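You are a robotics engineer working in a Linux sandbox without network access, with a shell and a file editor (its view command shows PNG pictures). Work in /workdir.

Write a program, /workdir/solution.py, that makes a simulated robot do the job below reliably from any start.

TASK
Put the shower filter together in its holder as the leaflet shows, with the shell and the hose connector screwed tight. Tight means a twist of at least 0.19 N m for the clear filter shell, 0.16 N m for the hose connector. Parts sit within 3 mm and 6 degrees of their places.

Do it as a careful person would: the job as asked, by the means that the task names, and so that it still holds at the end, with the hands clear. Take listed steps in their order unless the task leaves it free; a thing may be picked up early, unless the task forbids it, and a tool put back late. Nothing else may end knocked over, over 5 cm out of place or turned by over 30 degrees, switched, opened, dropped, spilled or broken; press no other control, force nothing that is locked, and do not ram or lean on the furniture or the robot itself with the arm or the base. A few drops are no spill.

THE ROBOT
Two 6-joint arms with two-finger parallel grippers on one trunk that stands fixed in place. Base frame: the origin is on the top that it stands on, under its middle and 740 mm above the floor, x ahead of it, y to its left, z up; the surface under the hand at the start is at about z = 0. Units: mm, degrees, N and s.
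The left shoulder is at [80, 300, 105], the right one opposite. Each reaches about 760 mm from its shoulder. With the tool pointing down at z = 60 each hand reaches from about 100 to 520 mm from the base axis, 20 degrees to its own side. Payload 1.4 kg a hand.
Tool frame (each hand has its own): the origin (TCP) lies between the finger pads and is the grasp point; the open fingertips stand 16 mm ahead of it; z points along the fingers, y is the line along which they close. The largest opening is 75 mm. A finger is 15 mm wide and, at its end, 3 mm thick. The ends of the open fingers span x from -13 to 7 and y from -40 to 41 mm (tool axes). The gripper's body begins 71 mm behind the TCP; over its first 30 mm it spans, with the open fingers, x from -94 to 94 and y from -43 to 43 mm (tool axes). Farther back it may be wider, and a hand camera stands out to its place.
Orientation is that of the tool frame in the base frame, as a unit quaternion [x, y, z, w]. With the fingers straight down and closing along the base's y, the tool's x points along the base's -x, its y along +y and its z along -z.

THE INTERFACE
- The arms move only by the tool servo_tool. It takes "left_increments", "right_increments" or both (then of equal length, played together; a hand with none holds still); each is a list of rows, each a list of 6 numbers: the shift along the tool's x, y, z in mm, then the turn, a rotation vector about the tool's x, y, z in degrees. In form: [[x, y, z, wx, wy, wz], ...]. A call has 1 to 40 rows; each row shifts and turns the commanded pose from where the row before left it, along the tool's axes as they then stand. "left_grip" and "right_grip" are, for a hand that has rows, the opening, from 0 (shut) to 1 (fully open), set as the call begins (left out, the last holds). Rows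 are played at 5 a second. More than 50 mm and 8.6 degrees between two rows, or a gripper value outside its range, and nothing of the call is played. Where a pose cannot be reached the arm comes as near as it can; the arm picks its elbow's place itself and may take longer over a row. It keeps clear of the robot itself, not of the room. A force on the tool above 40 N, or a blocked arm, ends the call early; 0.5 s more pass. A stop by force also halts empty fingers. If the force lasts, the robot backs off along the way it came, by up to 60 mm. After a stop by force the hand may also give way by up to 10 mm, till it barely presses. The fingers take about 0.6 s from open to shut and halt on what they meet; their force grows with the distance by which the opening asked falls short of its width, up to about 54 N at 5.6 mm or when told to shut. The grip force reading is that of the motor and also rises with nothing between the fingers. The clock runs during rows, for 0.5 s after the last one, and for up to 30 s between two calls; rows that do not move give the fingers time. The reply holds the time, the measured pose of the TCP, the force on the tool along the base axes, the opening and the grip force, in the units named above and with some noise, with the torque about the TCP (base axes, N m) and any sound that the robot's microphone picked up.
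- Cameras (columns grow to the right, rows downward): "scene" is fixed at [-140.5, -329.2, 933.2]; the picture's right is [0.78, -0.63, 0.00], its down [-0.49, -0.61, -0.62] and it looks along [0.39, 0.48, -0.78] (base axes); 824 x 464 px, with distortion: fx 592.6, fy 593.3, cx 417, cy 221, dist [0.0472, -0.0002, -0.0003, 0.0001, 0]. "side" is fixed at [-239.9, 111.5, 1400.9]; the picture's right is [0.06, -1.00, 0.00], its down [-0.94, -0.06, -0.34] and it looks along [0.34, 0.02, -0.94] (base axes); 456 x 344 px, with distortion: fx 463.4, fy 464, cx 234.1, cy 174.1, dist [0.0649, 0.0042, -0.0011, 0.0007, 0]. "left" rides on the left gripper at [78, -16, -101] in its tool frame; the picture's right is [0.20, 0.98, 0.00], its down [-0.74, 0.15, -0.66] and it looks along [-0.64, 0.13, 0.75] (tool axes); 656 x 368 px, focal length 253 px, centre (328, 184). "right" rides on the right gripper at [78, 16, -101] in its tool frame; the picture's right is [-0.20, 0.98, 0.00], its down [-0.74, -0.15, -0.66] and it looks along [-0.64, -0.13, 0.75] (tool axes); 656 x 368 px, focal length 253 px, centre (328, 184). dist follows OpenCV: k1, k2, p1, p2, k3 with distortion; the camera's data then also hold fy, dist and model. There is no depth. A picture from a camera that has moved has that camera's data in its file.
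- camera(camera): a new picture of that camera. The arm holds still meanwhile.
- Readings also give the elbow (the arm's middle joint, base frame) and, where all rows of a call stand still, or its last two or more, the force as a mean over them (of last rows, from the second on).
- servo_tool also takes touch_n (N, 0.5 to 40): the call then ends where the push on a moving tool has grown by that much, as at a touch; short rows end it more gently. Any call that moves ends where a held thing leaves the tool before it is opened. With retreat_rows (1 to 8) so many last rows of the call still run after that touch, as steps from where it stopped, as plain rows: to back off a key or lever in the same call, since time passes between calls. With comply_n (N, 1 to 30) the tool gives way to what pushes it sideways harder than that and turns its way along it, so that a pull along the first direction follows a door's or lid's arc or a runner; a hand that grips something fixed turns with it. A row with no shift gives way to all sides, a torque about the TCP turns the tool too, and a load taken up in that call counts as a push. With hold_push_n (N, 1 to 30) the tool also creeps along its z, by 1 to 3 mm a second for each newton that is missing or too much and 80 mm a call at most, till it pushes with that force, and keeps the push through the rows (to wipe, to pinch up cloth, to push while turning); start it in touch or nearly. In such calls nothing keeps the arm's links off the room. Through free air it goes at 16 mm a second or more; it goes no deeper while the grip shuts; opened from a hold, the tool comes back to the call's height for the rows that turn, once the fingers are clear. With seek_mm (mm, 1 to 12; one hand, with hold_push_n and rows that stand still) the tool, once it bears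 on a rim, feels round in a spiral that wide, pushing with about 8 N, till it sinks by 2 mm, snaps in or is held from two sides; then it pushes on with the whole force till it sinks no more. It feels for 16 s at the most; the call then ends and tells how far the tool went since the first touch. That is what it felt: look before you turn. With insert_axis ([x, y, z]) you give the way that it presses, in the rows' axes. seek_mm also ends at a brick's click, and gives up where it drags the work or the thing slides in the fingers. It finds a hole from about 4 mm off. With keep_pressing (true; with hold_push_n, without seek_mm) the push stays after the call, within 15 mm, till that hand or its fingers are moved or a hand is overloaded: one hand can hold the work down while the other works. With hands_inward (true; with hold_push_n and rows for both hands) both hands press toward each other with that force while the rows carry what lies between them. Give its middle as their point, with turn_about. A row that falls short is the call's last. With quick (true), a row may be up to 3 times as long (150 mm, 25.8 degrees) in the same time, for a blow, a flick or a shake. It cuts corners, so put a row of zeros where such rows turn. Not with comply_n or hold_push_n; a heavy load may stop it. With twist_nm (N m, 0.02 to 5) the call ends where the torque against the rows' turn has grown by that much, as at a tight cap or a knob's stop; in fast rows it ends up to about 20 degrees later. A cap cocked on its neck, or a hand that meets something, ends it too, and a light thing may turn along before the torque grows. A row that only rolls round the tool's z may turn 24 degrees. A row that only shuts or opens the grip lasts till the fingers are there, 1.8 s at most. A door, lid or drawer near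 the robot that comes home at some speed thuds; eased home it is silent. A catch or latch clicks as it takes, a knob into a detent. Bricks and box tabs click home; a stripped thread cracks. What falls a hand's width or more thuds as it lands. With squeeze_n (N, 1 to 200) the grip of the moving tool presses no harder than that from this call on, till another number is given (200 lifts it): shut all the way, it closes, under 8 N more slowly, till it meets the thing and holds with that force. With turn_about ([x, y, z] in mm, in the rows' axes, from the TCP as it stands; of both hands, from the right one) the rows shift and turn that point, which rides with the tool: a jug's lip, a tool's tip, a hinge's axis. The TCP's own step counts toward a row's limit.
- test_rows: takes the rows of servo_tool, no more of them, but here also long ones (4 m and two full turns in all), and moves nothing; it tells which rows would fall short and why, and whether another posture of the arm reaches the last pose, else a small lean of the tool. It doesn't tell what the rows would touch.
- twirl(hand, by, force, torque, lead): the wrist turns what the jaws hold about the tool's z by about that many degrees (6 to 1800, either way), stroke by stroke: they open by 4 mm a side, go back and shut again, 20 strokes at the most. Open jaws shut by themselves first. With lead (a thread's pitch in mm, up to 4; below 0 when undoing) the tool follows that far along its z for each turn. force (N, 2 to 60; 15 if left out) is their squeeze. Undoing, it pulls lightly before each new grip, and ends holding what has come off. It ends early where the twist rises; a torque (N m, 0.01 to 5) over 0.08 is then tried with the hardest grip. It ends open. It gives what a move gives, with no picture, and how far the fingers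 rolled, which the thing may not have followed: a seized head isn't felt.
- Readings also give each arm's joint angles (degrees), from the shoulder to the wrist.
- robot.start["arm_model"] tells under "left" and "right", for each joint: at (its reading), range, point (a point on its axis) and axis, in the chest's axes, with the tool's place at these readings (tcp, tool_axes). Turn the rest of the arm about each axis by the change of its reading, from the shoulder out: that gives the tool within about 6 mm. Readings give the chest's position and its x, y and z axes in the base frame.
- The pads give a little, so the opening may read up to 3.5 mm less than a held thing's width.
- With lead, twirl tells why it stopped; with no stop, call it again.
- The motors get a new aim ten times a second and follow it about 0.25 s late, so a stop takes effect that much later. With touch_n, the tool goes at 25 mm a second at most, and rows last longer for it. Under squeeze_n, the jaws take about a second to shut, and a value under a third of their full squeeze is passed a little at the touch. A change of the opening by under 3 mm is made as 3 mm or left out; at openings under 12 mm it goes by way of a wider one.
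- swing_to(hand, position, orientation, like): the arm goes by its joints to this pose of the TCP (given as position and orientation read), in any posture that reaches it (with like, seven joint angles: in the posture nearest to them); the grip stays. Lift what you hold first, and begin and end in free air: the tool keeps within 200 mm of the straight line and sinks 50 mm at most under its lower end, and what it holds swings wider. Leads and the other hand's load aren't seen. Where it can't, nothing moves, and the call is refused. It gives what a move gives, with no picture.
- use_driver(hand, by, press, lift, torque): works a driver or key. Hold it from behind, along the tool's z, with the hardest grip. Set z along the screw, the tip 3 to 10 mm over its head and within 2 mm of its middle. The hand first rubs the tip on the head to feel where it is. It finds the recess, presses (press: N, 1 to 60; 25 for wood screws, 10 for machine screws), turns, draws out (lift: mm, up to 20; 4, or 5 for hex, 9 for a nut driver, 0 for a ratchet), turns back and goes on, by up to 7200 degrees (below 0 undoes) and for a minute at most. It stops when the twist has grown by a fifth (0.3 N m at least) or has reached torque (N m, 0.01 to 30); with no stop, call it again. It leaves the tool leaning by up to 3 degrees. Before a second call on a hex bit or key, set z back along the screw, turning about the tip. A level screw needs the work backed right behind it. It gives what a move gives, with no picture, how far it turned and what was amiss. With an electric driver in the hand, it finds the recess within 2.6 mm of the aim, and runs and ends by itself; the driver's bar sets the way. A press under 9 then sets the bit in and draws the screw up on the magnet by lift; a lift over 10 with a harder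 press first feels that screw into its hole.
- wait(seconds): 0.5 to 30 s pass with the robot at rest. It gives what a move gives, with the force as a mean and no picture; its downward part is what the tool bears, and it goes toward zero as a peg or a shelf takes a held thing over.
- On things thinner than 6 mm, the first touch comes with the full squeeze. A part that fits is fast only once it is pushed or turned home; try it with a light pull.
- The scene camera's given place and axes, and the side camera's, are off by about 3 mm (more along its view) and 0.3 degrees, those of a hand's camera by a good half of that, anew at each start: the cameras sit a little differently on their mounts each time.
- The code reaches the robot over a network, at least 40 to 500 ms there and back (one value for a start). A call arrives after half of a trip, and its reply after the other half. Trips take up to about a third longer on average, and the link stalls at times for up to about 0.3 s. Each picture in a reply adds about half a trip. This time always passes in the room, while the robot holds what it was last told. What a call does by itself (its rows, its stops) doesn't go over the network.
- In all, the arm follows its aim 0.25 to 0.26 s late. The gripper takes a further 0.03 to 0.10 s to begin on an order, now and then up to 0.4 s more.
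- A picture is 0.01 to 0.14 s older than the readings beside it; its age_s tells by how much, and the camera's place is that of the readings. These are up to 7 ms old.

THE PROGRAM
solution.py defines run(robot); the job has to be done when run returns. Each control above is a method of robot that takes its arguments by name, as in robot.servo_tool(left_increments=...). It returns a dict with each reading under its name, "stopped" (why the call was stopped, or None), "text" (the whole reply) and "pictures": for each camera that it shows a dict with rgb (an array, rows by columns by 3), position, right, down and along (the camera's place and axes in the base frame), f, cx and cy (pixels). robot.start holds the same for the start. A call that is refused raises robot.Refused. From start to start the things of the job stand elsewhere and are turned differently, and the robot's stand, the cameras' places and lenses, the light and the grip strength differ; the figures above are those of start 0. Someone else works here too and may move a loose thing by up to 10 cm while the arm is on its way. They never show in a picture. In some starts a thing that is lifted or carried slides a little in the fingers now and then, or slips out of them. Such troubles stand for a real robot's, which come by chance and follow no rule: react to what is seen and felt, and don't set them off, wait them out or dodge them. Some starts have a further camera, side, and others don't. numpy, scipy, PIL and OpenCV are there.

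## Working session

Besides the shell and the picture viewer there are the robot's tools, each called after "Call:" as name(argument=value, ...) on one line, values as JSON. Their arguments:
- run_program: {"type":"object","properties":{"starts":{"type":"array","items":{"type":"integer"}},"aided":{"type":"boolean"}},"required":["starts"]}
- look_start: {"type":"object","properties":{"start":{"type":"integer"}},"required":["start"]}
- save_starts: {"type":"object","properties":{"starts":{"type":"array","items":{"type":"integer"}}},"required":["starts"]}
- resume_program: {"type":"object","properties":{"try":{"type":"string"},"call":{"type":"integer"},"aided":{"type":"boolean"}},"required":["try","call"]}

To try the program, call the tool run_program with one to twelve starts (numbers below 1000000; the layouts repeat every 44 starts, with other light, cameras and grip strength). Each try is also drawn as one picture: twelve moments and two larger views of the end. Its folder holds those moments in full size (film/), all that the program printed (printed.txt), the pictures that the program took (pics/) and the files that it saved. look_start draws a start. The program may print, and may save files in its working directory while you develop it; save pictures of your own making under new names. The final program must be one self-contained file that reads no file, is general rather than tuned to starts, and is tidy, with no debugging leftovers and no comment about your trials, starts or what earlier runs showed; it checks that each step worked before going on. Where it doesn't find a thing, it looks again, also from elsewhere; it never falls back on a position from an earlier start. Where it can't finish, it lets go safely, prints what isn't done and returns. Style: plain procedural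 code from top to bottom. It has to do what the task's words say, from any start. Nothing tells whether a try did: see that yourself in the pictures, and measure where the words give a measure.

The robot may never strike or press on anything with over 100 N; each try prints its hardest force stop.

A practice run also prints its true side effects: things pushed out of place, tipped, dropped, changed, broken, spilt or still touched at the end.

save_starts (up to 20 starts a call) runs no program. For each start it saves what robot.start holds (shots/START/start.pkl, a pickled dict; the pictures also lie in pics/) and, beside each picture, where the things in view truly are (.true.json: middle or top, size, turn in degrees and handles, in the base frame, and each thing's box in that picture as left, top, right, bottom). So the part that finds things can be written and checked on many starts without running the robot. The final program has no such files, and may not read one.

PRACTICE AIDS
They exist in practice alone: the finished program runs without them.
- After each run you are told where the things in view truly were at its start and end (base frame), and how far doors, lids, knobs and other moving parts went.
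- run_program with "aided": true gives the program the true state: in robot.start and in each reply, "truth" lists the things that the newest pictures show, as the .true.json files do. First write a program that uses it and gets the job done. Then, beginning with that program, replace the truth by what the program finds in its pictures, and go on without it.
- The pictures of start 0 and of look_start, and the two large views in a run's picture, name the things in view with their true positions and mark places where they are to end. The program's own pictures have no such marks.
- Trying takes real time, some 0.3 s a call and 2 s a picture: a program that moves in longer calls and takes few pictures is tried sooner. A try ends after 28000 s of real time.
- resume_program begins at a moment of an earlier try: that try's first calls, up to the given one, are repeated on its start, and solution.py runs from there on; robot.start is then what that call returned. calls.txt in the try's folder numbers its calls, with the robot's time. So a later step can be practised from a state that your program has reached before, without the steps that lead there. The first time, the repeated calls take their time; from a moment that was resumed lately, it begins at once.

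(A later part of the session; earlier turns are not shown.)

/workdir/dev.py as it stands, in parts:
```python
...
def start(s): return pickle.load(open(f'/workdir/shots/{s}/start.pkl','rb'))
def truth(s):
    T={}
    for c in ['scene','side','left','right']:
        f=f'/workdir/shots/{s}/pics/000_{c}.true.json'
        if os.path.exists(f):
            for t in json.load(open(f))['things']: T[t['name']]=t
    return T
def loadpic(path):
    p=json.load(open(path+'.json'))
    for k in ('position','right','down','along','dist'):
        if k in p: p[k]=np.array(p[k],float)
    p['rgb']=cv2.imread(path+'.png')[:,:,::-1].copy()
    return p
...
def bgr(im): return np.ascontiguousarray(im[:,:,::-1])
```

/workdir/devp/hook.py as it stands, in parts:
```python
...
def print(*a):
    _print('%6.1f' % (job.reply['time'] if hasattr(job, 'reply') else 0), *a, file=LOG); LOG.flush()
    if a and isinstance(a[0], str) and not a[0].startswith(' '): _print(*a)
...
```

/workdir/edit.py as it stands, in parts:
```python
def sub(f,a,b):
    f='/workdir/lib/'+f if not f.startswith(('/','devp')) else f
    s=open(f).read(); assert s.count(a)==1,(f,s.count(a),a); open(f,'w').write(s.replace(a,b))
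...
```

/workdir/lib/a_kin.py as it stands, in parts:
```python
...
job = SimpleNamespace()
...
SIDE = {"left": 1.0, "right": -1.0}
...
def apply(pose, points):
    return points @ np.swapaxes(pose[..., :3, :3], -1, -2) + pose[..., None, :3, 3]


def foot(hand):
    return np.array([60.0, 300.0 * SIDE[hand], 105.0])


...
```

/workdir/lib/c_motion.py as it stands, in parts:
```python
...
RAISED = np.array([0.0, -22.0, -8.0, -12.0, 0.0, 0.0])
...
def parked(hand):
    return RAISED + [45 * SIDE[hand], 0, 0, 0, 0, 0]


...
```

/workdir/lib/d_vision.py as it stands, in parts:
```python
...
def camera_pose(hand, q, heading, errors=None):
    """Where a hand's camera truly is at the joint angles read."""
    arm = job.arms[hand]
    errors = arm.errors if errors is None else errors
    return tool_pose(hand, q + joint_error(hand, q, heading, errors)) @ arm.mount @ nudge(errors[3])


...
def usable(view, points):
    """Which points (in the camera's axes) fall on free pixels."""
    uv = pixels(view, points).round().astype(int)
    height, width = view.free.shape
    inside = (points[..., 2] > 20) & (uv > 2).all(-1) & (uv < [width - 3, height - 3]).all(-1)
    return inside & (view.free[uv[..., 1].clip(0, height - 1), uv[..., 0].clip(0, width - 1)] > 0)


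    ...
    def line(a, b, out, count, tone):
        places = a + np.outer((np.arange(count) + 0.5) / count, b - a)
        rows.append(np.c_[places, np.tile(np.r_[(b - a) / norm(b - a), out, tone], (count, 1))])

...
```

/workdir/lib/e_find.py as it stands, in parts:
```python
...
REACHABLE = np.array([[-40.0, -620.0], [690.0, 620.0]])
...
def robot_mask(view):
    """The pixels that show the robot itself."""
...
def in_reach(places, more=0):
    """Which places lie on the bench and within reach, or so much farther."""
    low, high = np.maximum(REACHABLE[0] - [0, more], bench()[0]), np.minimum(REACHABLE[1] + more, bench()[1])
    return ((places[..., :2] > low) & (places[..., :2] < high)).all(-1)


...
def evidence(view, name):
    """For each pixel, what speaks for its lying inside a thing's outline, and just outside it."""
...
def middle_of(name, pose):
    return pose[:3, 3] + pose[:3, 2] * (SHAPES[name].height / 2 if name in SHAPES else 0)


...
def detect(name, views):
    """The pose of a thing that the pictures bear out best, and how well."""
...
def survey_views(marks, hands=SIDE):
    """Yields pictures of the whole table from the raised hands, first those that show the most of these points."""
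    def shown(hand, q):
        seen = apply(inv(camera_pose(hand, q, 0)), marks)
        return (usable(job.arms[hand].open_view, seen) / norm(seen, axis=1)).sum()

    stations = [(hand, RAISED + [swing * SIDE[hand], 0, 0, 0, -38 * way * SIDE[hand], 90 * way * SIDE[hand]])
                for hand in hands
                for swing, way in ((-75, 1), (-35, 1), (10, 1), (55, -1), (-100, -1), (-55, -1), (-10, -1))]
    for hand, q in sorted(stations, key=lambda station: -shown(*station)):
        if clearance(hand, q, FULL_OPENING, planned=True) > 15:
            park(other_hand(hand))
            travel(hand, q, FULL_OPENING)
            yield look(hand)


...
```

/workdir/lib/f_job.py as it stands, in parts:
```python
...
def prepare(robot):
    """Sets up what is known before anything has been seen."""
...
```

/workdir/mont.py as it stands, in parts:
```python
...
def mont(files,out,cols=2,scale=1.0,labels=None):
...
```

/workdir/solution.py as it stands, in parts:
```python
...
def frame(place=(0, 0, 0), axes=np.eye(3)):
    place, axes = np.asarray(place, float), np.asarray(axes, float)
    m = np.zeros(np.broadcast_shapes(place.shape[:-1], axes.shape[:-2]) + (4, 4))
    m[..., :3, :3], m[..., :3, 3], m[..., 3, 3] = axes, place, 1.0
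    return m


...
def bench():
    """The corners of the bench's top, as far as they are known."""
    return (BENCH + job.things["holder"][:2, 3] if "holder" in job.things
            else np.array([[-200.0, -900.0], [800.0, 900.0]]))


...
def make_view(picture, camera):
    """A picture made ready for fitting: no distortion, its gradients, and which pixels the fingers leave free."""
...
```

View /workdir/v/a.png

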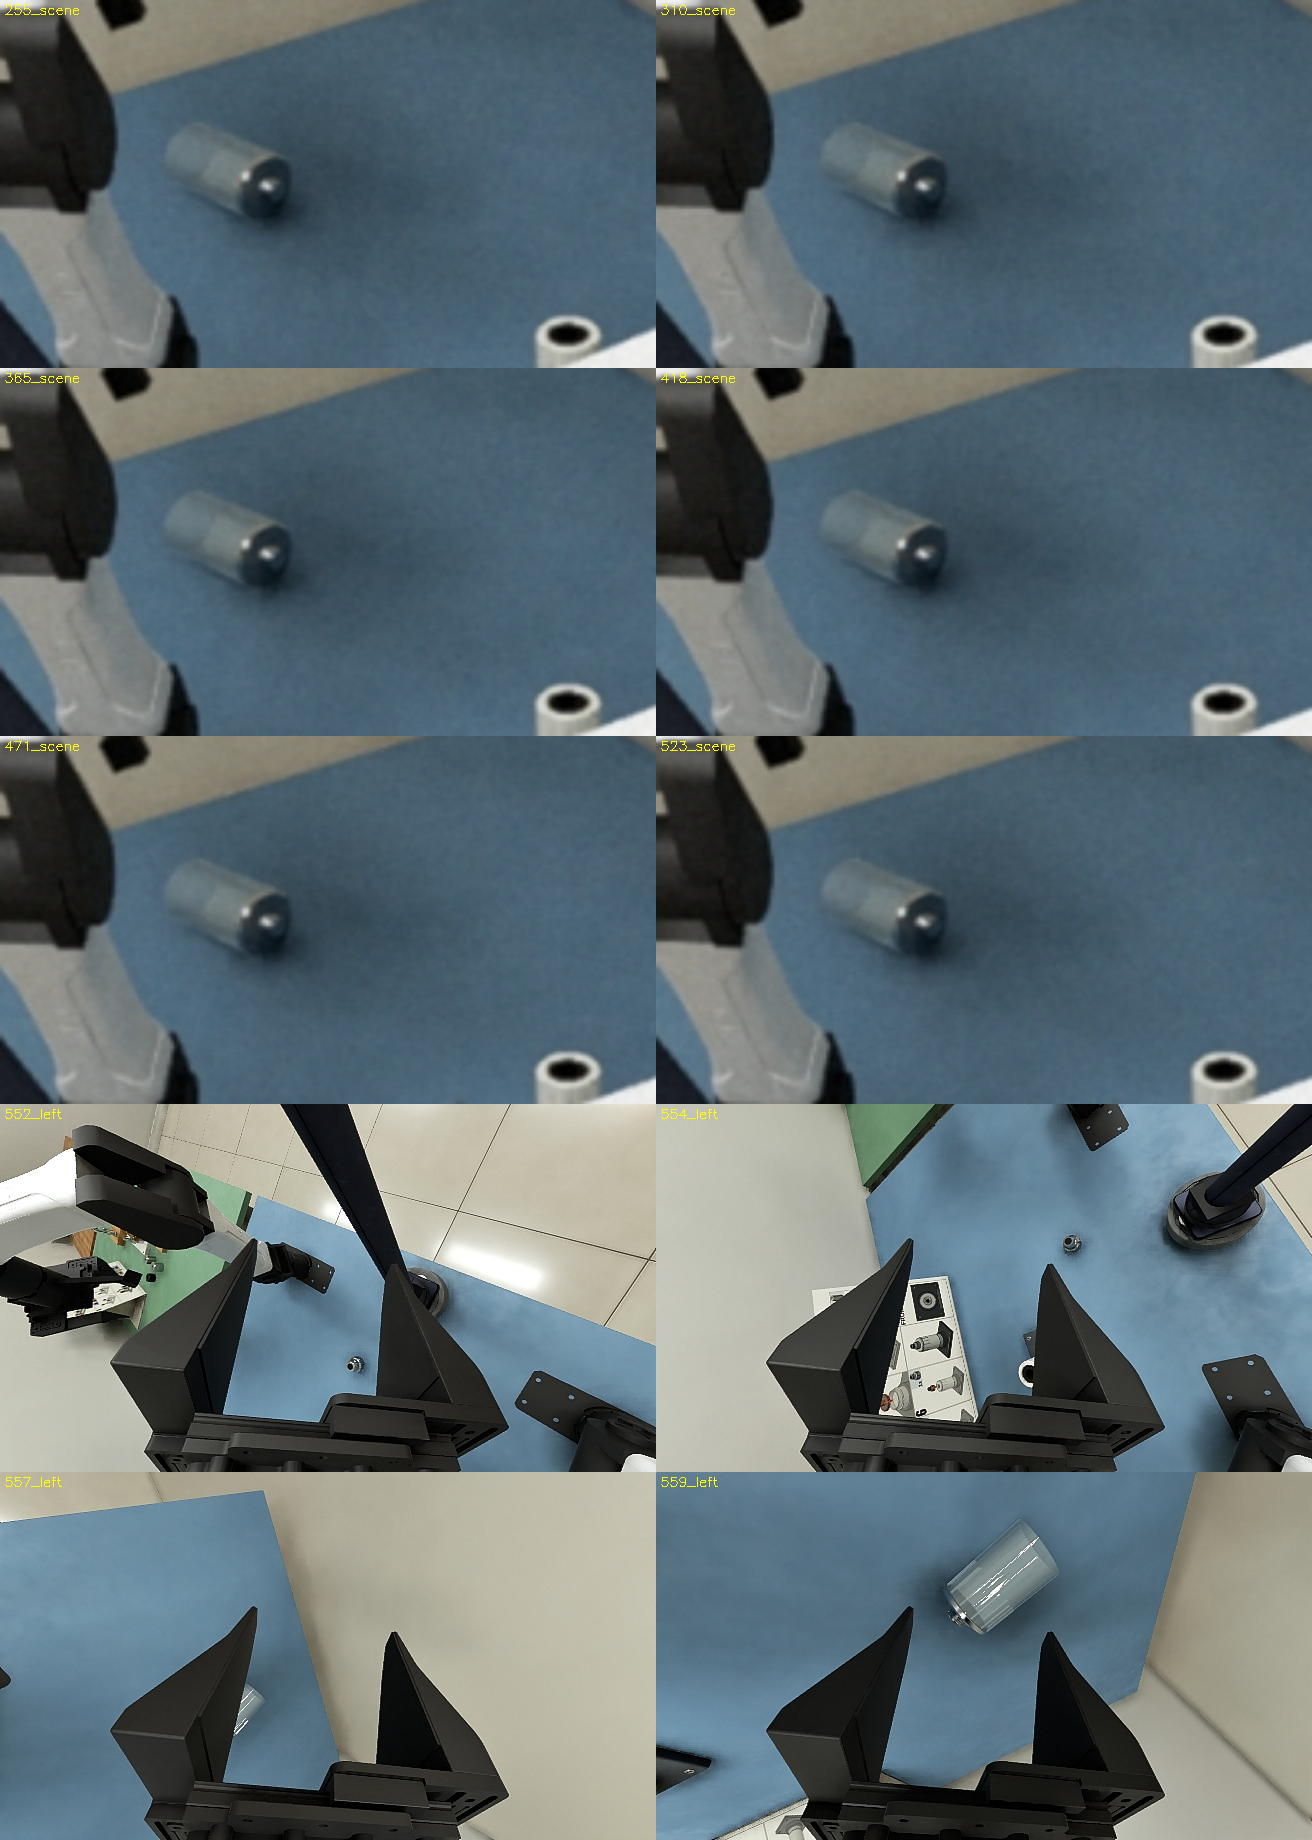

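```bash
cd /workdir && grep -n "REACHABLE\|in_reach\|RAISED\|def parked" -n lib/*.py && sed -n '/^RAISED/,/^def park(/p' lib/c_motion.py | head -60; cat devp/drop.py; cat sm.sh; cat > cover.py <<'E'
from env import *
class R:
    Refused=Exception
r=R(); r.start=start(int(sys.argv[1]) if len(sys.argv)>1 else 0)
prepare(r)
X,Y=np.meshgrid(np.arange(760,-100,-10.),np.arange(900,-900,-10.),indexing='ij')
P=np.stack([X,Y,0*X+15],-1).reshape(-1,3)
def stations(hand):
    return eval(os.environ.get('ST',"[RAISED + [swing * SIDE[hand], 0, 0, 0, -38 * way * SIDE[hand], 90 * way * SIDE[hand]] for swing, way in ((-75, 1), (-35, 1), (10, 1), (55, -1), (-100, -1), (-55, -1), (-10, -1))]"),dict(globals(),hand=hand))
tot=np.zeros(len(P))
ims=[]
for hand in SIDE:
    for q in stations(hand):
        for h in SIDE: job.arms[h].q=parked(h)
        job.arms[hand].q=q
        v=job.arms[hand].open_view; v.pose=camera_pose(hand,q,0)
        m=robot_mask(v)
        v2=SimpleNamespace(**vars(v)); v2.free=cv2.erode(1-m.clip(0,1),np.ones((15,15),np.uint8),borderValue=0)
        seen=apply(inv(v.pose),P); u=usable(v2,seen)&(norm(seen,axis=1)<750)
        tot+=u
        if hand=='left': ims.append(u.reshape(X.shape)*255)
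im=cv2.applyColorMap((tot.reshape(X.shape).clip(0,4)*63).astype(np.uint8),cv2.COLORMAP_VIRIDIS)
im=cv2.resize(im,None,fx=6,fy=6,interpolation=cv2.INTER_NEAREST)
for y in range(-800,801,200): cv2.line(im,(int((900-y)*.6),0),(int((900-y)*.6),2000),(255,255,255)); cv2.putText(im,str(y),(int((900-y)*.6)+2,12),0,.4,(0,0,255))
for x in range(0,701,200): cv2.line(im,(0,int((760-x)*.6)),(2000,int((760-x)*.6)),(255,255,255)); cv2.putText(im,str(x),(2,int((760-x)*.6)),0,.4,(0,0,255))
cv2.imwrite('v/a.png',im)
E
python3 cover.py
```

```text
lib/c_motion.py:7:RAISED = np.array([0.0, -22.0, -8.0, -12.0, 0.0, 0.0])
lib/c_motion.py:188:    raised = RAISED + [q[0], 0, 0, 0, 0.5 * q[4], q[5]]
lib/c_motion.py:192:            lift + [raised, RAISED + [q[0], 0, 0, 0, 0, 0]]]
lib/c_motion.py:223:def parked(hand):
lib/c_motion.py:224:    return RAISED + [45 * SIDE[hand], 0, 0, 0, 0, 0]
lib/e_find.py:3:REACHABLE = np.array([[-40.0, -620.0], [690.0, 620.0]])
lib/e_find.py:55:def in_reach(places, more=0):
lib/e_find.py:57:    low, high = np.maximum(REACHABLE[0] - [0, more], bench()[0]), np.minimum(REACHABLE[1] + more, bench()[1])
lib/e_find.py:70:    view.robot, view.beyond = robot_mask(view), ~in_reach(places, 40)
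lib/e_find.py:195:            if score > 0.1 and in_reach(pose[:3, 3], 40 if name == "leaflet" else 0) and not passed:
lib/e_find.py:331:    stations = [(hand, RAISED + [swing * SIDE[hand], 0, 0, 0, -38 * way * SIDE[hand], 90 * way * SIDE[hand]])
RAISED = np.array([0.0, -22.0, -8.0, -12.0, 0.0, 0.0])


def take_readings(reply):
    job.reply = reply
    for hand, arm in job.arms.items():
        q = read_joints(reply, hand)
        arm.heading = np.where(np.abs(q - arm.q) > 0.06, np.sign(q - arm.q), arm.heading)
        arm.q, arm.opening = q, reply[hand + "_grip_width"]


def lose_aims():
    """A stop of either arm leaves the commanded poses of both unknown."""
    for arm in job.arms.values():
        arm.aim, arm.astray = arm.q, True


def stay(hand):
    """Makes the arm's present pose the commanded one."""
    arm, q = job.arms[hand], job.arms[hand].q
    try:
        take_readings(job.robot.swing_to(hand=hand, position=job.reply[hand + "_position"],
                                         like=job.reply[hand + "_joint angles"],
                                         orientation=job.reply[hand + "_orientation"]))
        lose_aims()
        arm.aim, arm.astray = q, False
    except job.robot.Refused:
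        pass


def command(hand, aims, opening=None, **options):
    """Plays commanded joint angles, a row each. Returns why the robot stopped early, or None."""
    arm = job.arms[hand]
    rows = []
    for a, b in zip([arm.aim, *aims], aims):
        for count in range(2, 200):
            poses = tool_pose(hand, np.linspace(a, b, count))
            steps = nudge_of(inv(poses[:-1]) @ poses[1:])
            if norm(steps[:, :3], axis=1).max() < 48 and norm(steps[:, 3:], axis=1).max() < 8.3:
                break
        rows += steps.tolist()
    if opening is not None:
        options[hand + "_grip"] = float(np.clip(opening / FULL_OPENING, 0, 1))
    for first in range(0, len(rows), 40):
        take_readings(job.robot.servo_tool(**{hand + "_increments": rows[first:first + 40]}, **options))
        stopped = job.reply["stopped"]
        if stopped:
            lose_aims()
            if "force on the tool" in stopped or "blocked" in stopped:
                arm.barred.append(true_joints(hand))
            if arm.load or "left the tool" not in stopped:
                return stopped
            return command(hand, aims[norm(aims - arm.q, axis=1).argmin():], None, **options)
        if "out of reach" in job.reply["text"]:
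            arm.barred.append(true_joints(hand))
            arm.aim, arm.astray = arm.q + np.where(arm.heading > 0, *USUAL_DRAG), True
            return "the %s arm does not get any farther" % hand
    arm.aim = aims[-1]
    return None

LIST = ['core', 'sleeve', 'shell', 'strainer', 'core', 'sleeve', 'shell', 'strainer', 'strainer', 'core', 'sleeve', 'shell']
RNG = np.random.default_rng(int(time.time()))
DROPS = [0]
def seat(hand):
    arm = job.arms[hand]; name = arm.load[0]
    t = [t for n, t in TRUTH.items() if NAMES.get(n) == name]
    print('  READY', name, middle_of(name, load_pose(hand)).round(), round(float(np.degrees(np.arccos(load_pose(hand)[2, 2])))), t and (t[0]['centre'], t[0]['tilt']))
    DROPS[0] += 1
    for _ in range(300):
        h = job.things['holder'][:3, 3]; s = RNG.uniform(0, 0.8)
        place = load_pose(hand)[:3, 3] * (1 - s) + h * s + RNG.normal(0, 40, 3); place[2] = RNG.uniform(50, 170)
        pose = frame(place, turn(2, RNG.uniform(0, 360)) @ turn(1, RNG.uniform(10, 75 if name == 'strainer' else 35)) @ turn(2, RNG.uniform(0, 360))) @ inv(arm.load[1])
        q = joints_for(hand, pose)
        if joint_room(hand, q) > 8 and pose[2, 2] < -0.6 and clearance(hand, q, 75, arm.load) > 25 and min(distance_to(o, p, place * [1, 1, 0]) for o, p in job.things.items()) > 45 and 170 < place[0] < 480 and abs(place[1]) < 420:
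            break
    travel(hand, q)
    job.last_seen[name] = place; arm.load = None
    set_grip(hand, 75, rows=6)
    job.tried[name] = []
    raise Trouble('dropped on purpose')
def exp(robot):
    prepare(robot); survey()
    for k, name in enumerate(LIST):
        for n in range(8):
            before = DROPS[0]
            if not attempt(fetch, name):
                for hand in SIDE: unload(hand)
            if DROPS[0] > before: break
        print('ROUND', k, name, 'fetches', n + 1, DROPS[0] > before)
_run = exp
#!/bin/bash
# sm.sh RUNPREFIX: one line per try
for d in runs/$1*; do echo "${d#runs/} dips $(grep -c '   dip' $d/log.txt) offs $(grep -c '   off' $d/log.txt) started $(grep -c '   started' $d/log.txt) strokes $(grep -c '  stroke' $d/log.txt) finds $(grep -c '>> find' $d/log.txt) takes $(grep -c '>> take' $d/log.txt) sounds $(grep -c heard $d/log.txt) settle $(grep '   settle' $d/log.txt | awk '{print $3}' | sort -n | tail -2 | tr '\n' ' ') Fmax $(python3 - <<P
import pickle,numpy as np
R=pickle.load(open('$d/log.pkl','rb'))['rec']
f=[(np.linalg.norm(o[h+'_contact_force']),i+1) for i,(k,kw,o) in enumerate(R) for h in ('left','right') if h+'_contact_force' in o]
print(' '.join('%.0f@%d'%x for x in sorted(f)[-3:]))
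P
)"; done
```

View /workdir/v/a.png

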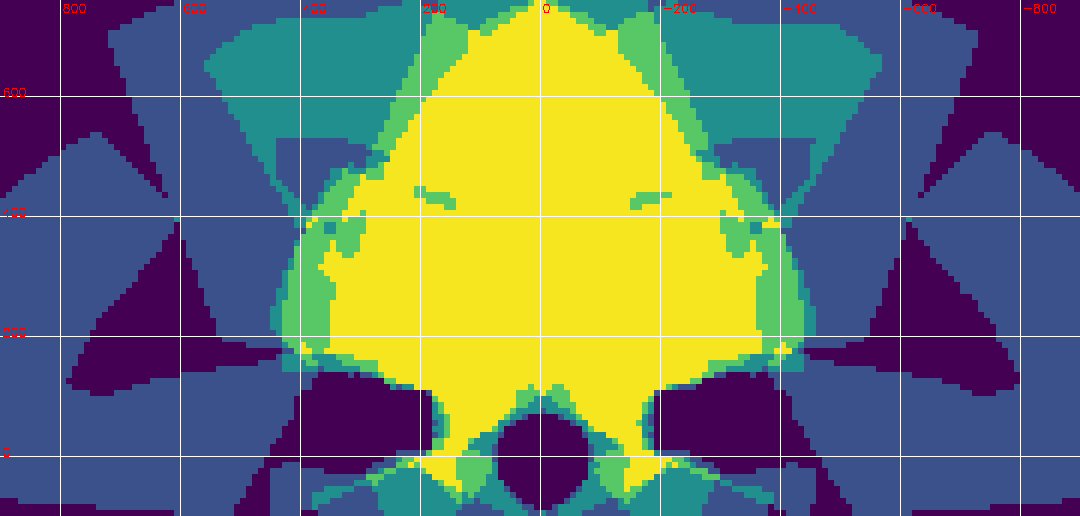

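```bash
cd /workdir && ST="[RAISED + [swing * SIDE[hand], 0, 0, 0, -38 * way * SIDE[hand], 90 * way * SIDE[hand]] for swing, way in ((-75, 1), (-35, 1), (10, 1), (55, 1), (55, -1), (25,-1), (-100, -1), (-55, -1), (-10, -1))]" python3 cover.py; sed -n 150,240p lib/c_motion.py
```

```text
    place = apply(tool_pose(hand, goal), PAD_MIDDLE[None])[0]
    print("   settle", round(norm(place - apply(true_tool(hand), PAD_MIDDLE[None])[0]), 1))
    if norm(place - apply(true_tool(hand), PAD_MIDDLE[None])[0]) > 15:
        back_off(hand)
    trim(hand, PAD_MIDDLE, place, within)


def joint_line(hand, corners, pace=1.0):
    """Joint angles in short steps from the first corner through the others."""
    path = []
    for a, b in zip(corners[:-1], corners[1:]):
        places = tool_pose(hand, np.linspace(a, b, 9))[:, :3, 3]
        steps = max(norm(np.diff(places, axis=0), axis=1).max() * 8 / 28, np.abs(b - a).max() / 7,
                    (abs(b[0] - a[0]) + abs((b - a)[1:4].sum()) + np.abs(b - a)[4:].sum()) / 7.5) / pace
        path.extend(np.linspace(a, b, int(steps) + 2)[1:])


def straight_line(hand, pose, step):
    start = true_tool(hand)
    change = nudge_of(inv(start) @ pose)
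    steps = int(max(norm(change[:3]) / step, norm(change[3:]) / 5)) + 1
    path = joints_for(hand, start @ nudge(np.outer(np.arange(1, steps + 1) / steps, change)))
    if joint_room(hand, path).min() < -1:
        raise Trouble("the arm does not reach along its way")
    return path


def glide(hand, pose, step=10.0, within=None, **options):
    """Moves the tool in a straight line."""
    path = straight_line(hand, pose, step)
    go(hand, path, **options)
    if within:
        settle(hand, path[-1], within)


def detours(hand, q):
    """Postures over the given one by which the arm can leave it or come to it."""
    raised = RAISED + [q[0], 0, 0, 0, 0.5 * q[4], q[5]]
    above = joints_for(hand, rise(45.0) @ tool_pose(hand, q))
    lift = [above] if joint_room(hand, above) > 2 else []
    return [[], lift, [q + 0.3 * (raised - q)], lift + [q + 0.6 * (raised - q)], lift + [raised],
            lift + [raised, RAISED + [q[0], 0, 0, 0, 0, 0]]]


def travel(hand, goal, opening=None, within=None):
    """Moves the arm to true joint angles by the shortest way that keeps clear of everything."""
    arm, start = job.arms[hand], true_joints(hand)
    paths = [joint_line(hand, [start, *leave, *come[::-1], goal], 0.6 if arm.load else 1.0)
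             for leave in detours(hand, start) for come in detours(hand, goal)]
    best, least = None, np.inf
    for path in sorted(paths, key=len):
        fine = np.vstack([np.linspace(a, b, 2, endpoint=False) for a, b in zip([start, *path], path)] + [goal])
        gaps = clearance(hand, fine, max(arm.opening, opening or 0), arm.load)
        places = tool_pose(hand, fine)[:, :3, 3]
        gone = np.r_[0, norm(np.diff(places, axis=0), axis=1).cumsum()]
        wanted = np.minimum(25.0, np.minimum(gaps[0] + 0.15 * gone, gaps[-1] + 0.15 * (gone[-1] - gone)) - 3)
        lack = max((wanted - gaps).max(), 0) + 10 * max(min(gaps[0], gaps[-1], 5) - gaps.min() - 3, 0)
        away = [norm(places[:, :2] - places[end, :2], axis=1) + places[end, 2] - 12 for end in (0, -1)]
        lack += 0.1 * max((np.minimum(np.minimum(*away), 160 if arm.load else 130) - places[:, 2]).max(), 0)
        if lack < least:
            best, least = path, lack
        if lack == 0:
            break
    if least > 45:
        raise Trouble("no free way for the %s arm" % hand)
    go(hand, best, opening=opening)
    if norm(job.reply[hand + "_contact_force"]) > 18:
        back_off(hand)
    if within:
        settle(hand, goal, within)


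def parked(hand):
    return RAISED + [45 * SIDE[hand], 0, 0, 0, 0, 0]


def park(hand):
    if np.abs(true_joints(hand) - parked(hand)).max() > 8:
        travel(hand, parked(hand))


def set_grip(hand, opening, squeeze=200, rows=4):
    """Works the fingers while the arm rests."""
    arm = job.arms[hand]
    command(hand, np.tile(arm.q + arm.drag.mean(0), (rows, 1)), opening, squeeze_n=squeeze)
    return arm.opening
```

View /workdir/v/a.png

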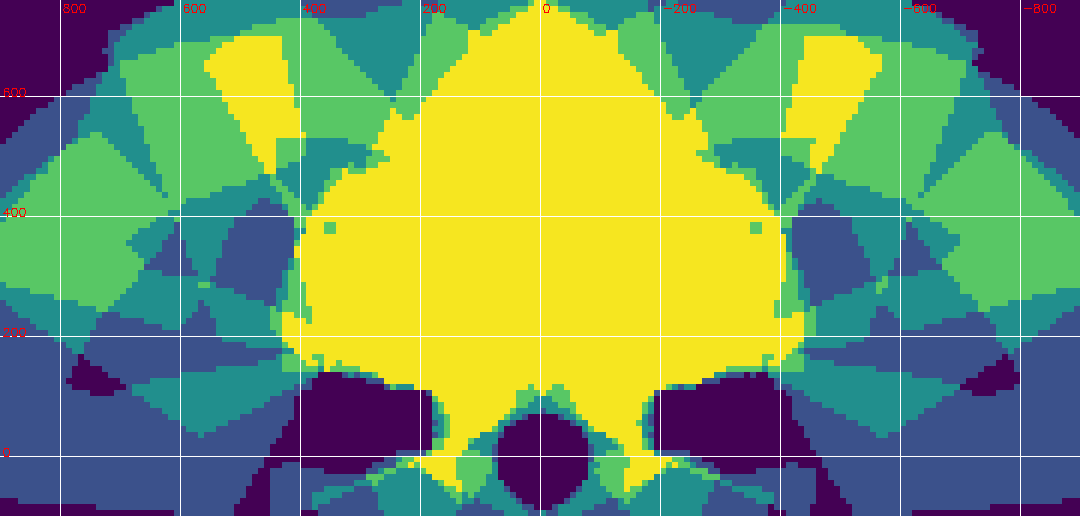

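```bash
cd /workdir && cat > cover2.py <<'E'
from env import *
import itertools
class R:
    Refused=Exception
r=R(); r.start=start(0)
prepare(r)
X,Y=np.meshgrid(np.arange(700,-40,-10.),np.arange(860,0,-10.),indexing='ij')
P=np.stack([X,Y,0*X+15],-1).reshape(-1,3)
d=norm((P-foot('left'))[:,:2],axis=1); P=P[(d<620)&(d>130)]; 
wt=np.exp(-norm(P[:,:2]-[300,100],axis=1)/300)
def cov(hand,swing,way):
    q=RAISED + [swing * SIDE[hand], 0, 0, 0, -38 * way * SIDE[hand], 90 * way * SIDE[hand]]
    for h in SIDE: job.arms[h].q=parked(h)
    job.arms[hand].q=q
    v=job.arms[hand].open_view; v.pose=camera_pose(hand,q,0)
    m=robot_mask(v)
    v2=SimpleNamespace(**vars(v)); v2.free=cv2.erode(1-m.clip(0,1),np.ones((25,25),np.uint8),borderValue=0)
    seen=apply(inv(v.pose),P); return usable(v2,seen)&(norm(seen,axis=1)<700)
base=sum(1*cov(h,*s) for h in SIDE for s in ((-75, 1), (-35, 1), (10, 1), (55, -1), (-100, -1), (-55, -1), (-10, -1)))
C={(s,w):1*cov('left',s,w) for s in range(-10,61,5) for w in (-1,0,1)}
def loss(t): return ((t==0)*wt).sum()+0.2*((t==1)*wt).sum()
print(loss(base),(base==0).mean())
for n in (1,2,3):
    best=sorted((loss(base+sum(C[k] for k in ks)),ks) for ks in itertools.combinations(C,n))[:4]
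    for l,ks in best: print(n,round(l,1),ks,(base+sum(C[k] for k in ks)==0).mean())
E
python3 cover2.py; python3 - <<'E'
from env import *
for s in list(range(44)):
    try: T=truth(s); print(s,[round(v) for v in [t for n,t in T.items() if 'holder' in n][0].get('centre',[0,0,0])],end='; ')
    except Exception as e: pass
E
```

```text
230.02360944311357 0.14959057319752347
1 138.7 ((20, -1),) 0.06031555821849411
1 139.1 ((25, -1),) 0.057519472738166565
1 139.9 ((15, -1),) 0.06550828839624526
1 141.4 ((30, -1),) 0.0579189135210705
2 87.5 ((30, -1), (60, 1)) 0.030756940283602957
2 87.8 ((35, -1), (60, 1)) 0.02915917715198722
2 89.7 ((25, -1), (60, 1)) 0.037747153984421807
2 90.3 ((40, -1), (60, 1)) 0.033553025763930495
3 61.1 ((5, -1), (40, -1), (60, 1)) 0.02476532854004394
3 61.7 ((10, -1), (40, -1), (60, 1)) 0.02476532854004394
3 62.1 ((5, -1), (35, -1), (60, 1)) 0.024166167365688038
3 62.5 ((0, -1), (40, -1), (60, 1)) 0.02596365088875574
```

```bash
cd /workdir && cp -r lib lib_036 && cp solution.py solution_036.py && python3 - <<'E'
from edit import *
sub('lib/e_find.py','''    """Which places lie on the bench and within reach, or so much farther."""
    low, high = np.maximum(REACHABLE[0] - [0, more], bench()[0]), np.minimum(REACHABLE[1] + more, bench()[1])
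''','''    """Which places lie on the bench and within reach, or so much farther. After a mishap its far sides count too."""
    sides = more + (250 if job.troubles else 0)
    low, high = np.maximum(REACHABLE[0] - [0, sides], bench()[0]), np.minimum(REACHABLE[1] + [more, sides], bench()[1])
''')
sub('lib/e_find.py','''                for hand in hands
                for swing, way in ((-75, 1), (-35, 1), (10, 1), (55, -1), (-100, -1), (-55, -1), (-10, -1))]
''','''                for hand in hands
                for way, swings in ((1, (-75, -35, 10, 55)), (-1, (55, 30, -100, -55, -10))) for swing in swings]
''')
E
python3 - <<'E'
from env import *
d='runs/036_start500005/pics/'
class R: Refused=Exception
r=R(); r.start=start(0); prepare(r)
for h in SIDE: job.arms[h].q=parked(h)
job.things={'holder':frame([302,140,0]),'leaflet':frame([590,40,0]),'connector':frame([203,-40,0])}
for tr in ([],['x']):
    job.troubles=tr
    vs=[make_view(loadpic(d+f),c) for f,c in (('255_scene','scene'),('256_side','side'))]
    for n in ('shell','core','sleeve','strainer'):
        p,s=detect(n,vs); print(tr,n,round(s,2),p is not None and middle_of(n,p))
E
cat build.py; cat devp/wrap.py | head -50
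```

```text
[] shell 0.0 False
[] core 0.0 False
[] sleeve 0.0 False
[] strainer 0.0 False
['x'] shell 0.0 False
['x'] core 0.0 False
['x'] sleeve 0.0 False
['x'] strainer 0.0 False
import sys,glob,re
files=sorted(glob.glob('/workdir/lib/[a-z]_*.py'))
extra=sys.argv[1:]
src=''.join(open(f).read() for f in files)+''.join('\n\n'+open(f).read() for f in extra)
if not extra: src=re.sub(r'^ *print\(" .*\n','',src,flags=re.M)
open('/workdir/solution.py','w').write(src.rstrip()+'\n')
print(len(src.splitlines()),'lines')
_run = run
_detect = detect
def detect(name, views):
    p, sc = _detect(name, views)
    print('  detect', name, 'pic', NPIC[0], [v.camera for v in views], '%.2f' % sc, None if p is None else (middle_of(name, p).round(), p[:3, 2].round(1)), [(t['centre'], t['tilt']) for n, t in TRUTH.items() if NAMES.get(n, n) == name])
    return p, sc
def _traced(f):
    def g(*a, **k):
        print('  >>', f.__name__, [x for x in a if isinstance(x, (str, bool))], 'call', len(REC))
        return f(*a, **k)
    return g
for _n in 'take put_down seat screw recover find inspect review_stack learn_arm let_go'.split(): globals()[_n] = _traced(globals()[_n])
def run(robot):
    w = Wrap(robot)
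    try: _run(w)
    except Exception: print(traceback.format_exc()[-1200:])
    print('  errors', {h: a.errors[0].round(1) for h, a in job.arms.items()}, job.things.get('holder', np.eye(4))[:3, 3], job.shift[:3, 3])
    pickle.dump(dict(snap=SNAP, rec=REC, fits=FITS, start={k: v for k, v in robot.start.items() if k != 'pictures'}), open('log.pkl', 'wb'))
PATIENCE = 4
def save_state():
    os.makedirs('state', exist_ok=True)
    open('state/%d.pkl' % (len(REC) + BASE), 'wb').write(slim())
BASE = 0
def _saving(f):
    def g(*a, **k):
        save_state(); print('  STATE', len(REC) + BASE, a)
        return f(*a, **k)
    return g
_assemble = assemble
_recover = recover
def recover():
    _recover()
    if len(job.troubles) > 12: job.troubles += ['x'] * PATIENCE
fetch = _saving(fetch); screw = _saving(screw); seat = _saving(seat)
def resume(robot, rundir, call, then):
    global BASE
    BASE = call
    vars(job).update(pickle.load(open('/workdir/runs/%s/state/%d.pkl' % (rundir, call), 'rb')))
    job.robot = Wrap(robot); job.reply = dict(robot.start); job.reply.setdefault('time', 0)
    try: then()
    except Exception: print(traceback.format_exc()[-1200:])
    pickle.dump(dict(snap=SNAP, rec=REC, fits=FITS), open('log.pkl', 'wb'))Traceback (most recent call last):
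  File "<stdin>", line 2, in <module>
  File "/workdir/edit.py", line 3, in sub
    s=open(f).read(); assert s.count(a)==1,(f,s.count(a),a); open(f,'w').write(s.replace(a,b))
      ~~~~^^^
FileNotFoundError: [Errno 2] No such file or directory: '/workdir/lib/lib/e_find.py'
```

```bash
cd /workdir && python3 - <<'E'
from edit import *
sub('e_find.py','''    """Which places lie on the bench and within reach, or so much farther."""
    low, high = np.maximum(REACHABLE[0] - [0, more], bench()[0]), np.minimum(REACHABLE[1] + more, bench()[1])
''','''    """Which places lie on the bench and within reach, or so much farther. After a mishap its far sides count too."""
    sides = more + (250 if job.troubles else 0)
    low, high = np.maximum(REACHABLE[0] - [0, sides], bench()[0]), np.minimum(REACHABLE[1] + [more, sides], bench()[1])
''')
sub('e_find.py','''                for hand in hands
                for swing, way in ((-75, 1), (-35, 1), (10, 1), (55, -1), (-100, -1), (-55, -1), (-10, -1))]
''','''                for hand in hands
                for way, swings in ((1, (-75, -35, 10, 55)), (-1, (55, 30, -100, -55, -10))) for swing in swings]
''')
E
python3 - <<'E'
from env import *
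d='runs/036_start500005/pics/'
class R: Refused=Exception
r=R(); r.start=start(0); prepare(r)
for h in SIDE: job.arms[h].q=parked(h)
job.things={'holder':frame([302,140,0]),'leaflet':frame([590,40,0]),'connector':frame([203,-40,0])}
for tr in ([],['x']):
    job.troubles=tr
    vs=[make_view(loadpic(d+f),c) for f,c in (('255_scene','scene'),('256_side','side'))]
    for n in ('shell','core','sleeve','strainer'):
        p,s=detect(n,vs); print(tr,n,round(s,2),p is not None and middle_of(n,p))
    ims=[]
    for v in vs:
        g=evidence(v,'shell')[...,0]; ims+= [cv2.resize(bgr(v.rgb),(656,368)), cv2.resize(cv2.cvtColor((127+120*g).clip(0,255).astype(np.uint8),cv2.COLOR_GRAY2BGR),(656,368))]
mont(ims,'v/a.png',2)
E
```

```text
[] shell 0.0 False
[] core 0.0 False
[] sleeve 0.0 False
[] strainer 0.0 False
['x'] shell 0.48 [311.62 633.92  29.1 ]
['x'] core 0.0 False
['x'] sleeve 0.0 False
['x'] strainer 0.0 False
```

View /workdir/v/a.png

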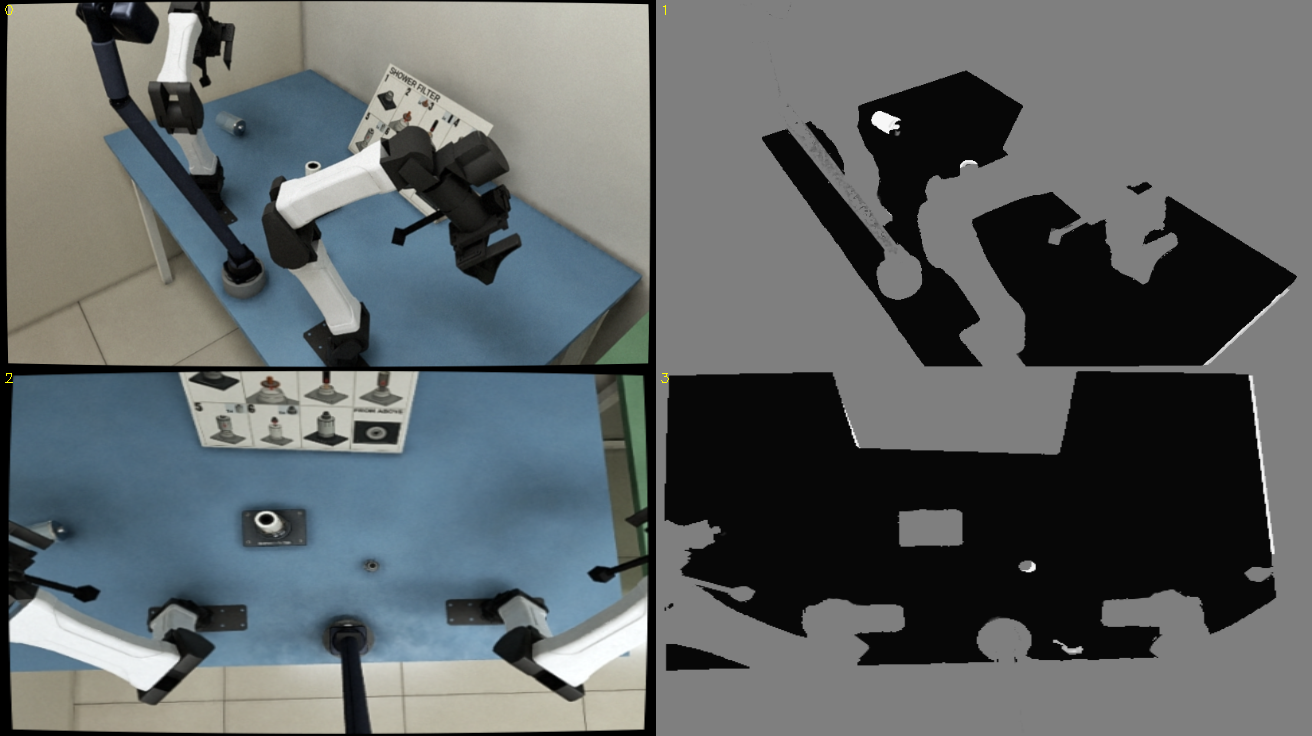

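```bash
cd /workdir && python3 build.py devp/hook.py devp/wrap.py
```

```text
2023 lines
```

Call:
run_program(starts=[500012,500013,500014,500015,500016,500017,500018,500019,500020,500021,500022,500023], aided=true)

```text
start 500012: the program ran to its end; ended at 1083 s after 470 calls; force stops 0; side effects: none; picture: runs/037_start500012/film.png
truly, at the start (base frame, mm): filter strainer middle [274.0, -83.0, 14.0], turned 57.0 degrees; carbon core middle [320.0, 118.0, 38.0], turned -134.0 degrees; pleated sleeve middle [130.0, -101.0, 38.0], turned 178.0 degrees; clear filter shell middle [367.0, 215.0, 29.0], turned -33.0 degrees; hose connector middle [318.0, -259.0, 18.0], turned 57.0 degrees; leaflet middle [576.0, 128.0, 133.0], turned -97.0 degrees
truly, at the end (base frame, mm): filter strainer middle [253.0, 40.0, 64.0], turned 67.0 degrees; carbon core middle [253.0, 40.0, 93.0], turned -152.0 degrees; pleated sleeve middle [252.0, 40.0, 93.0], turned -152.0 degrees; clear filter shell middle [252.0, 40.0, 101.0], turned -150.0 degrees; hose connector middle [252.0, 40.0, 158.0], turned 137.0 degrees
The filter is together and screwed tight.

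start 500013: the program ran to its end; ended at 1184 s after 454 calls; force stops 0; side effects: none; picture: runs/037_start500013/film.png
truly, at the start (base frame, mm): filter strainer middle [323.0, -157.0, 14.0], turned 77.0 degrees; carbon core middle [336.0, 212.0, 38.0], turned -140.0 degrees; pleated sleeve middle [439.0, -141.0, 38.0], turned 172.0 degrees; clear filter shell middle [393.0, 319.0, 29.0], turned -142.0 degrees; hose connector middle [392.0, 34.0, 18.0], turned -180.0 degrees; leaflet middle [622.0, -44.0, 133.0], turned -97.0 degrees
truly, at the end (base frame, mm): filter strainer middle [302.0, 40.0, 64.0], turned 94.0 degrees; carbon core middle [302.0, 40.0, 93.0], turned -177.0 degrees; pleated sleeve middle [301.0, 41.0, 93.0], turned -157.0 degrees; clear filter shell middle [302.0, 40.0, 101.0], turned 130.0 degrees; hose connector middle [302.0, 40.0, 158.0], turned -167.0 degrees
The filter is together and screwed tight.

start 500014: the program ran to its end; ended at 1504 s after 561 calls; force stops 0; side effects: none; picture: runs/037_start500014/film.png
truly, at the start (base frame, mm): filter strainer middle [134.0, -202.0, 14.0], turned -162.0 degrees; carbon core middle [275.0, 18.0, 38.0], turned -78.0 degrees; pleated sleeve middle [350.0, -271.0, 38.0], turned -36.0 degrees; clear filter shell middle [190.0, 197.0, 29.0], turned -34.0 degrees; hose connector middle [346.0, -172.0, 18.0], turned -168.0 degrees; leaflet middle [526.0, 39.0, 133.0], turned -98.0 degrees
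truly, at the end (base frame, mm): carbon core middle [302.0, -59.0, 93.0], turned -87.0 degrees; pleated sleeve middle [303.0, -60.0, 93.0], turned -4.0 degrees; clear filter shell middle [302.0, -60.0, 101.0], turned 128.0 degrees; hose connector middle [302.0, -60.0, 158.0], turned 99.0 degrees
Trouble: stopped in row 38 (left hand): the held thing left the tool; the commanded pose is now the measured one
Trouble: stopped in row 8 (right hand): the held thing left the tool; the commanded pose is now the measured one
The filter is together and screwed tight.

start 500015: the program ran to its end; ended at 1145 s after 452 calls; force stops 0; side effects: none; picture: runs/037_start500015/film.png
truly, at the start (base frame, mm): filter strainer middle [288.0, 137.0, 14.0], turned 82.0 degrees; carbon core middle [309.0, 332.0, 38.0], turned -131.0 degrees; pleated sleeve middle [229.0, -85.0, 38.0], turned 79.0 degrees; clear filter shell middle [269.0, 227.0, 29.0], turned -157.0 degrees; hose connector middle [337.0, -146.0, 18.0], turned -13.0 degrees; leaflet middle [548.0, 147.0, 133.0], turned -86.0 degrees
truly, at the end (base frame, mm): filter strainer middle [252.0, 40.0, 64.0], turned 32.0 degrees; carbon core middle [252.0, 40.0, 93.0], turned -64.0 degrees; pleated sleeve middle [253.0, 40.0, 93.0], turned 85.0 degrees; clear filter shell middle [252.0, 40.0, 101.0], turned 162.0 degrees; hose connector middle [252.0, 40.0, 158.0], turned 35.0 degrees
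Trouble: stopped in row 7 (left hand): the held thing left the tool; the commanded pose is now the measured one
The filter is together and screwed tight.

start 500016: the program ran to its end; ended at 1039 s after 442 calls; force stops 0; side effects: none; picture: runs/037_start500016/film.png
truly, at the start (base frame, mm): filter strainer middle [359.0, 153.0, 14.0], turned -155.0 degrees; carbon core middle [296.0, 243.0, 38.0], turned 176.0 degrees; pleated sleeve middle [206.0, 249.0, 38.0], turned -72.0 degrees; clear filter shell middle [288.0, 506.0, 29.0], turned -24.0 degrees; hose connector middle [245.0, -168.0, 18.0], turned -60.0 degrees; leaflet middle [518.0, 42.0, 133.0], turned -88.0 degrees
truly, at the end (base frame, mm): filter strainer middle [252.0, 139.0, 64.0], turned -135.0 degrees; carbon core middle [251.0, 140.0, 93.0], turned 148.0 degrees; pleated sleeve middle [252.0, 139.0, 93.0], turned -122.0 degrees; clear filter shell middle [252.0, 140.0, 101.0], turned 139.0 degrees; hose connector middle [252.0, 140.0, 158.0], turned -11.0 degrees
The filter is together and screwed tight.

start 500017: the program ran to its end; ended at 1819 s after 813 calls; force stops 0; side effects: none; picture: runs/037_start500017/film.png
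truly, at the start (base frame, mm): filter strainer middle [224.0, -382.0, 14.0], turned 20.0 degrees; carbon core middle [209.0, 67.0, 38.0], turned -58.0 degrees; pleated sleeve middle [361.0, -359.0, 38.0], turned 137.0 degrees; clear filter shell middle [152.0, -99.0, 29.0], turned -158.0 degrees; hose connector middle [418.0, -282.0, 18.0], turned -124.0 degrees; leaflet middle [605.0, -121.0, 133.0], turned -100.0 degrees
truly, at the end (base frame, mm): filter strainer middle [302.0, -159.0, 64.0], turned 79.0 degrees; carbon core middle [122.0, -250.0, 13.0], turned -26.0 degrees; pleated sleeve middle [361.0, -359.0, 38.0], turned 137.0 degrees; clear filter shell middle [205.0, 94.0, 51.0], turned 153.0 degrees; hose connector middle [418.0, -282.0, 18.0], turned -124.0 degrees
Trouble: the left arm does not get any farther
Trouble: the left arm does not get any farther
Trouble: the left arm does not get any farther
Trouble: the left arm does not get any farther
Not done: the core is not in place; the sleeve is not in place; the shell is not in place; the connector is not in place

start 500018: the program ran to its end; ended at 1115 s after 440 calls; force stops 0; side effects: none; picture: runs/037_start500018/film.png
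truly, at the start (base frame, mm): filter strainer middle [216.0, -373.0, 14.0], turned 1.0 degrees; carbon core middle [306.0, -123.0, 38.0], turned -140.0 degrees; pleated sleeve middle [298.0, -263.0, 38.0], turned 92.0 degrees; clear filter shell middle [263.0, 100.0, 29.0], turned 141.0 degrees; hose connector middle [43.0, -108.0, 18.0], turned -85.0 degrees; leaflet middle [501.0, -48.0, 133.0], turned -85.0 degrees
truly, at the end (base frame, mm): filter strainer middle [253.0, -9.0, 64.0], turned 112.0 degrees; carbon core middle [252.0, -10.0, 93.0], turned -101.0 degrees; pleated sleeve middle [253.0, -10.0, 93.0], turned 137.0 degrees; clear filter shell middle [252.0, -10.0, 101.0], turned -49.0 degrees; hose connector middle [252.0, -10.0, 158.0], turned -81.0 degrees
The filter is together and screwed tight.

start 500019: the program ran to its end; ended at 1091 s after 443 calls; force stops 0; side effects: none; picture: runs/037_start500019/film.png
truly, at the start (base frame, mm): filter strainer middle [115.0, -189.0, 14.0], turned 133.0 degrees; carbon core middle [358.0, 189.0, 38.0], turned 177.0 degrees; pleated sleeve middle [354.0, -188.0, 38.0], turned 168.0 degrees; clear filter shell middle [385.0, 51.0, 29.0], turned -96.0 degrees; hose connector middle [278.0, 54.0, 18.0], turned 123.0 degrees; leaflet middle [625.0, -75.0, 133.0], turned -93.0 degrees
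truly, at the end (base frame, mm): filter strainer middle [302.0, -60.0, 64.0], turned 152.0 degrees; carbon core middle [302.0, -60.0, 93.0], turned 161.0 degrees; pleated sleeve middle [301.0, -59.0, 93.0], turned 148.0 degrees; clear filter shell middle [302.0, -60.0, 101.0], turned 152.0 degrees; hose connector middle [302.0, -60.0, 158.0], turned 127.0 degrees
Trouble: stopped in row 8 (right hand): the held thing left the tool; the commanded pose is now the measured one
The filter is together and screwed tight.

start 500020: the program ran to its end; ended at 1110 s after 434 calls; force stops 0; side effects: none; picture: runs/037_start500020/film.png
truly, at the start (base frame, mm): filter strainer middle [35.0, -95.0, 14.0], turned 144.0 degrees; carbon core middle [339.0, 107.0, 38.0], turned -159.0 degrees; pleated sleeve middle [146.0, -131.0, 38.0], turned 24.0 degrees; clear filter shell middle [433.0, -39.0, 29.0], turned -27.0 degrees; hose connector middle [290.0, -94.0, 18.0], turned -59.0 degrees; leaflet middle [622.0, 40.0, 133.0], turned -95.0 degrees
truly, at the end (base frame, mm): filter strainer middle [302.0, -10.0, 64.0], turned -90.0 degrees; carbon core middle [303.0, -10.0, 93.0], turned 177.0 degrees; pleated sleeve middle [303.0, -10.0, 93.0], turned 53.0 degrees; clear filter shell middle [302.0, -10.0, 101.0], turned -64.0 degrees; hose connector middle [302.0, -10.0, 158.0], turned -67.0 degrees
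Trouble: the shell has moved
Trouble: stopped in row 24 (left hand): the held thing left the tool; the commanded pose is now the measured one
Trouble: the hand cannot reach the holder with the strainer
The filter is together and screwed tight.

start 500021: the program ran to its end; ended at 996 s after 371 calls; force stops 0; side effects: none; picture: runs/037_start500021/film.png
truly, at the start (base frame, mm): filter strainer middle [135.0, 18.0, 14.0], turned -49.0 degrees; carbon core middle [132.0, 467.0, 38.0], turned -12.0 degrees; pleated sleeve middle [409.0, -30.0, 38.0], turned 152.0 degrees; clear filter shell middle [329.0, 365.0, 29.0], turned 149.0 degrees; hose connector middle [302.0, 135.0, 18.0], turned 121.0 degrees; leaflet middle [599.0, 138.0, 133.0], turned -79.0 degrees
truly, at the end (base frame, mm): filter strainer middle [301.0, 239.0, 64.0], turned 22.0 degrees; carbon core middle [301.0, 239.0, 93.0], turned -104.0 degrees; pleated sleeve middle [301.0, 240.0, 93.0], turned -176.0 degrees; clear filter shell middle [302.0, 240.0, 101.0], turned 137.0 degrees; hose connector middle [302.0, 240.0, 158.0], turned 141.0 degrees
The filter is together and screwed tight.

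start 500022: the program ran to its end; ended at 1095 s after 403 calls; force stops 0; side effects: none; picture: runs/037_start500022/film.png
truly, at the start (base frame, mm): filter strainer middle [274.0, 242.0, 14.0], turned -8.0 degrees; carbon core middle [489.0, 251.0, 38.0], turned -42.0 degrees; pleated sleeve middle [181.0, 46.0, 38.0], turned -80.0 degrees; clear filter shell middle [341.0, 85.0, 29.0], turned -68.0 degrees; hose connector middle [314.0, -87.0, 18.0], turned 6.0 degrees; leaflet middle [523.0, -93.0, 133.0], turned -90.0 degrees
truly, at the end (base frame, mm): filter strainer middle [253.0, 41.0, 64.0], turned -45.0 degrees; carbon core middle [253.0, 40.0, 93.0], turned -95.0 degrees; pleated sleeve middle [254.0, 40.0, 93.0], turned -125.0 degrees; clear filter shell middle [252.0, 40.0, 101.0], turned 38.0 degrees; hose connector middle [252.0, 40.0, 158.0], turned 17.0 degrees
The filter is together and screwed tight.

start 500023: the program ran to its end; ended at 1238 s after 522 calls; force stops 0; side effects: none; picture: runs/037_start500023/film.png
truly, at the start (base frame, mm): filter strainer middle [308.0, 63.0, 14.0], turned -76.0 degrees; carbon core middle [240.0, -56.0, 38.0], turned 114.0 degrees; pleated sleeve middle [196.0, -110.0, 38.0], turned -1.0 degrees; clear filter shell middle [293.0, 228.0, 29.0], turned -93.0 degrees; hose connector middle [134.0, -25.0, 18.0], turned -33.0 degrees; leaflet middle [493.0, 52.0, 133.0], turned -99.0 degrees
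truly, at the end (base frame, mm): filter strainer middle [202.0, 89.0, 64.0], turned -89.0 degrees; pleated sleeve middle [202.0, 89.0, 93.0], turned 14.0 degrees; clear filter shell middle [202.0, 90.0, 101.0], turned 125.0 degrees; hose connector middle [202.0, 90.0, 158.0], turned 73.0 degrees
Trouble: stopped in row 6 (left hand): the held thing left the tool; the commanded pose is now the measured one
The filter is together and screwed tight.
```

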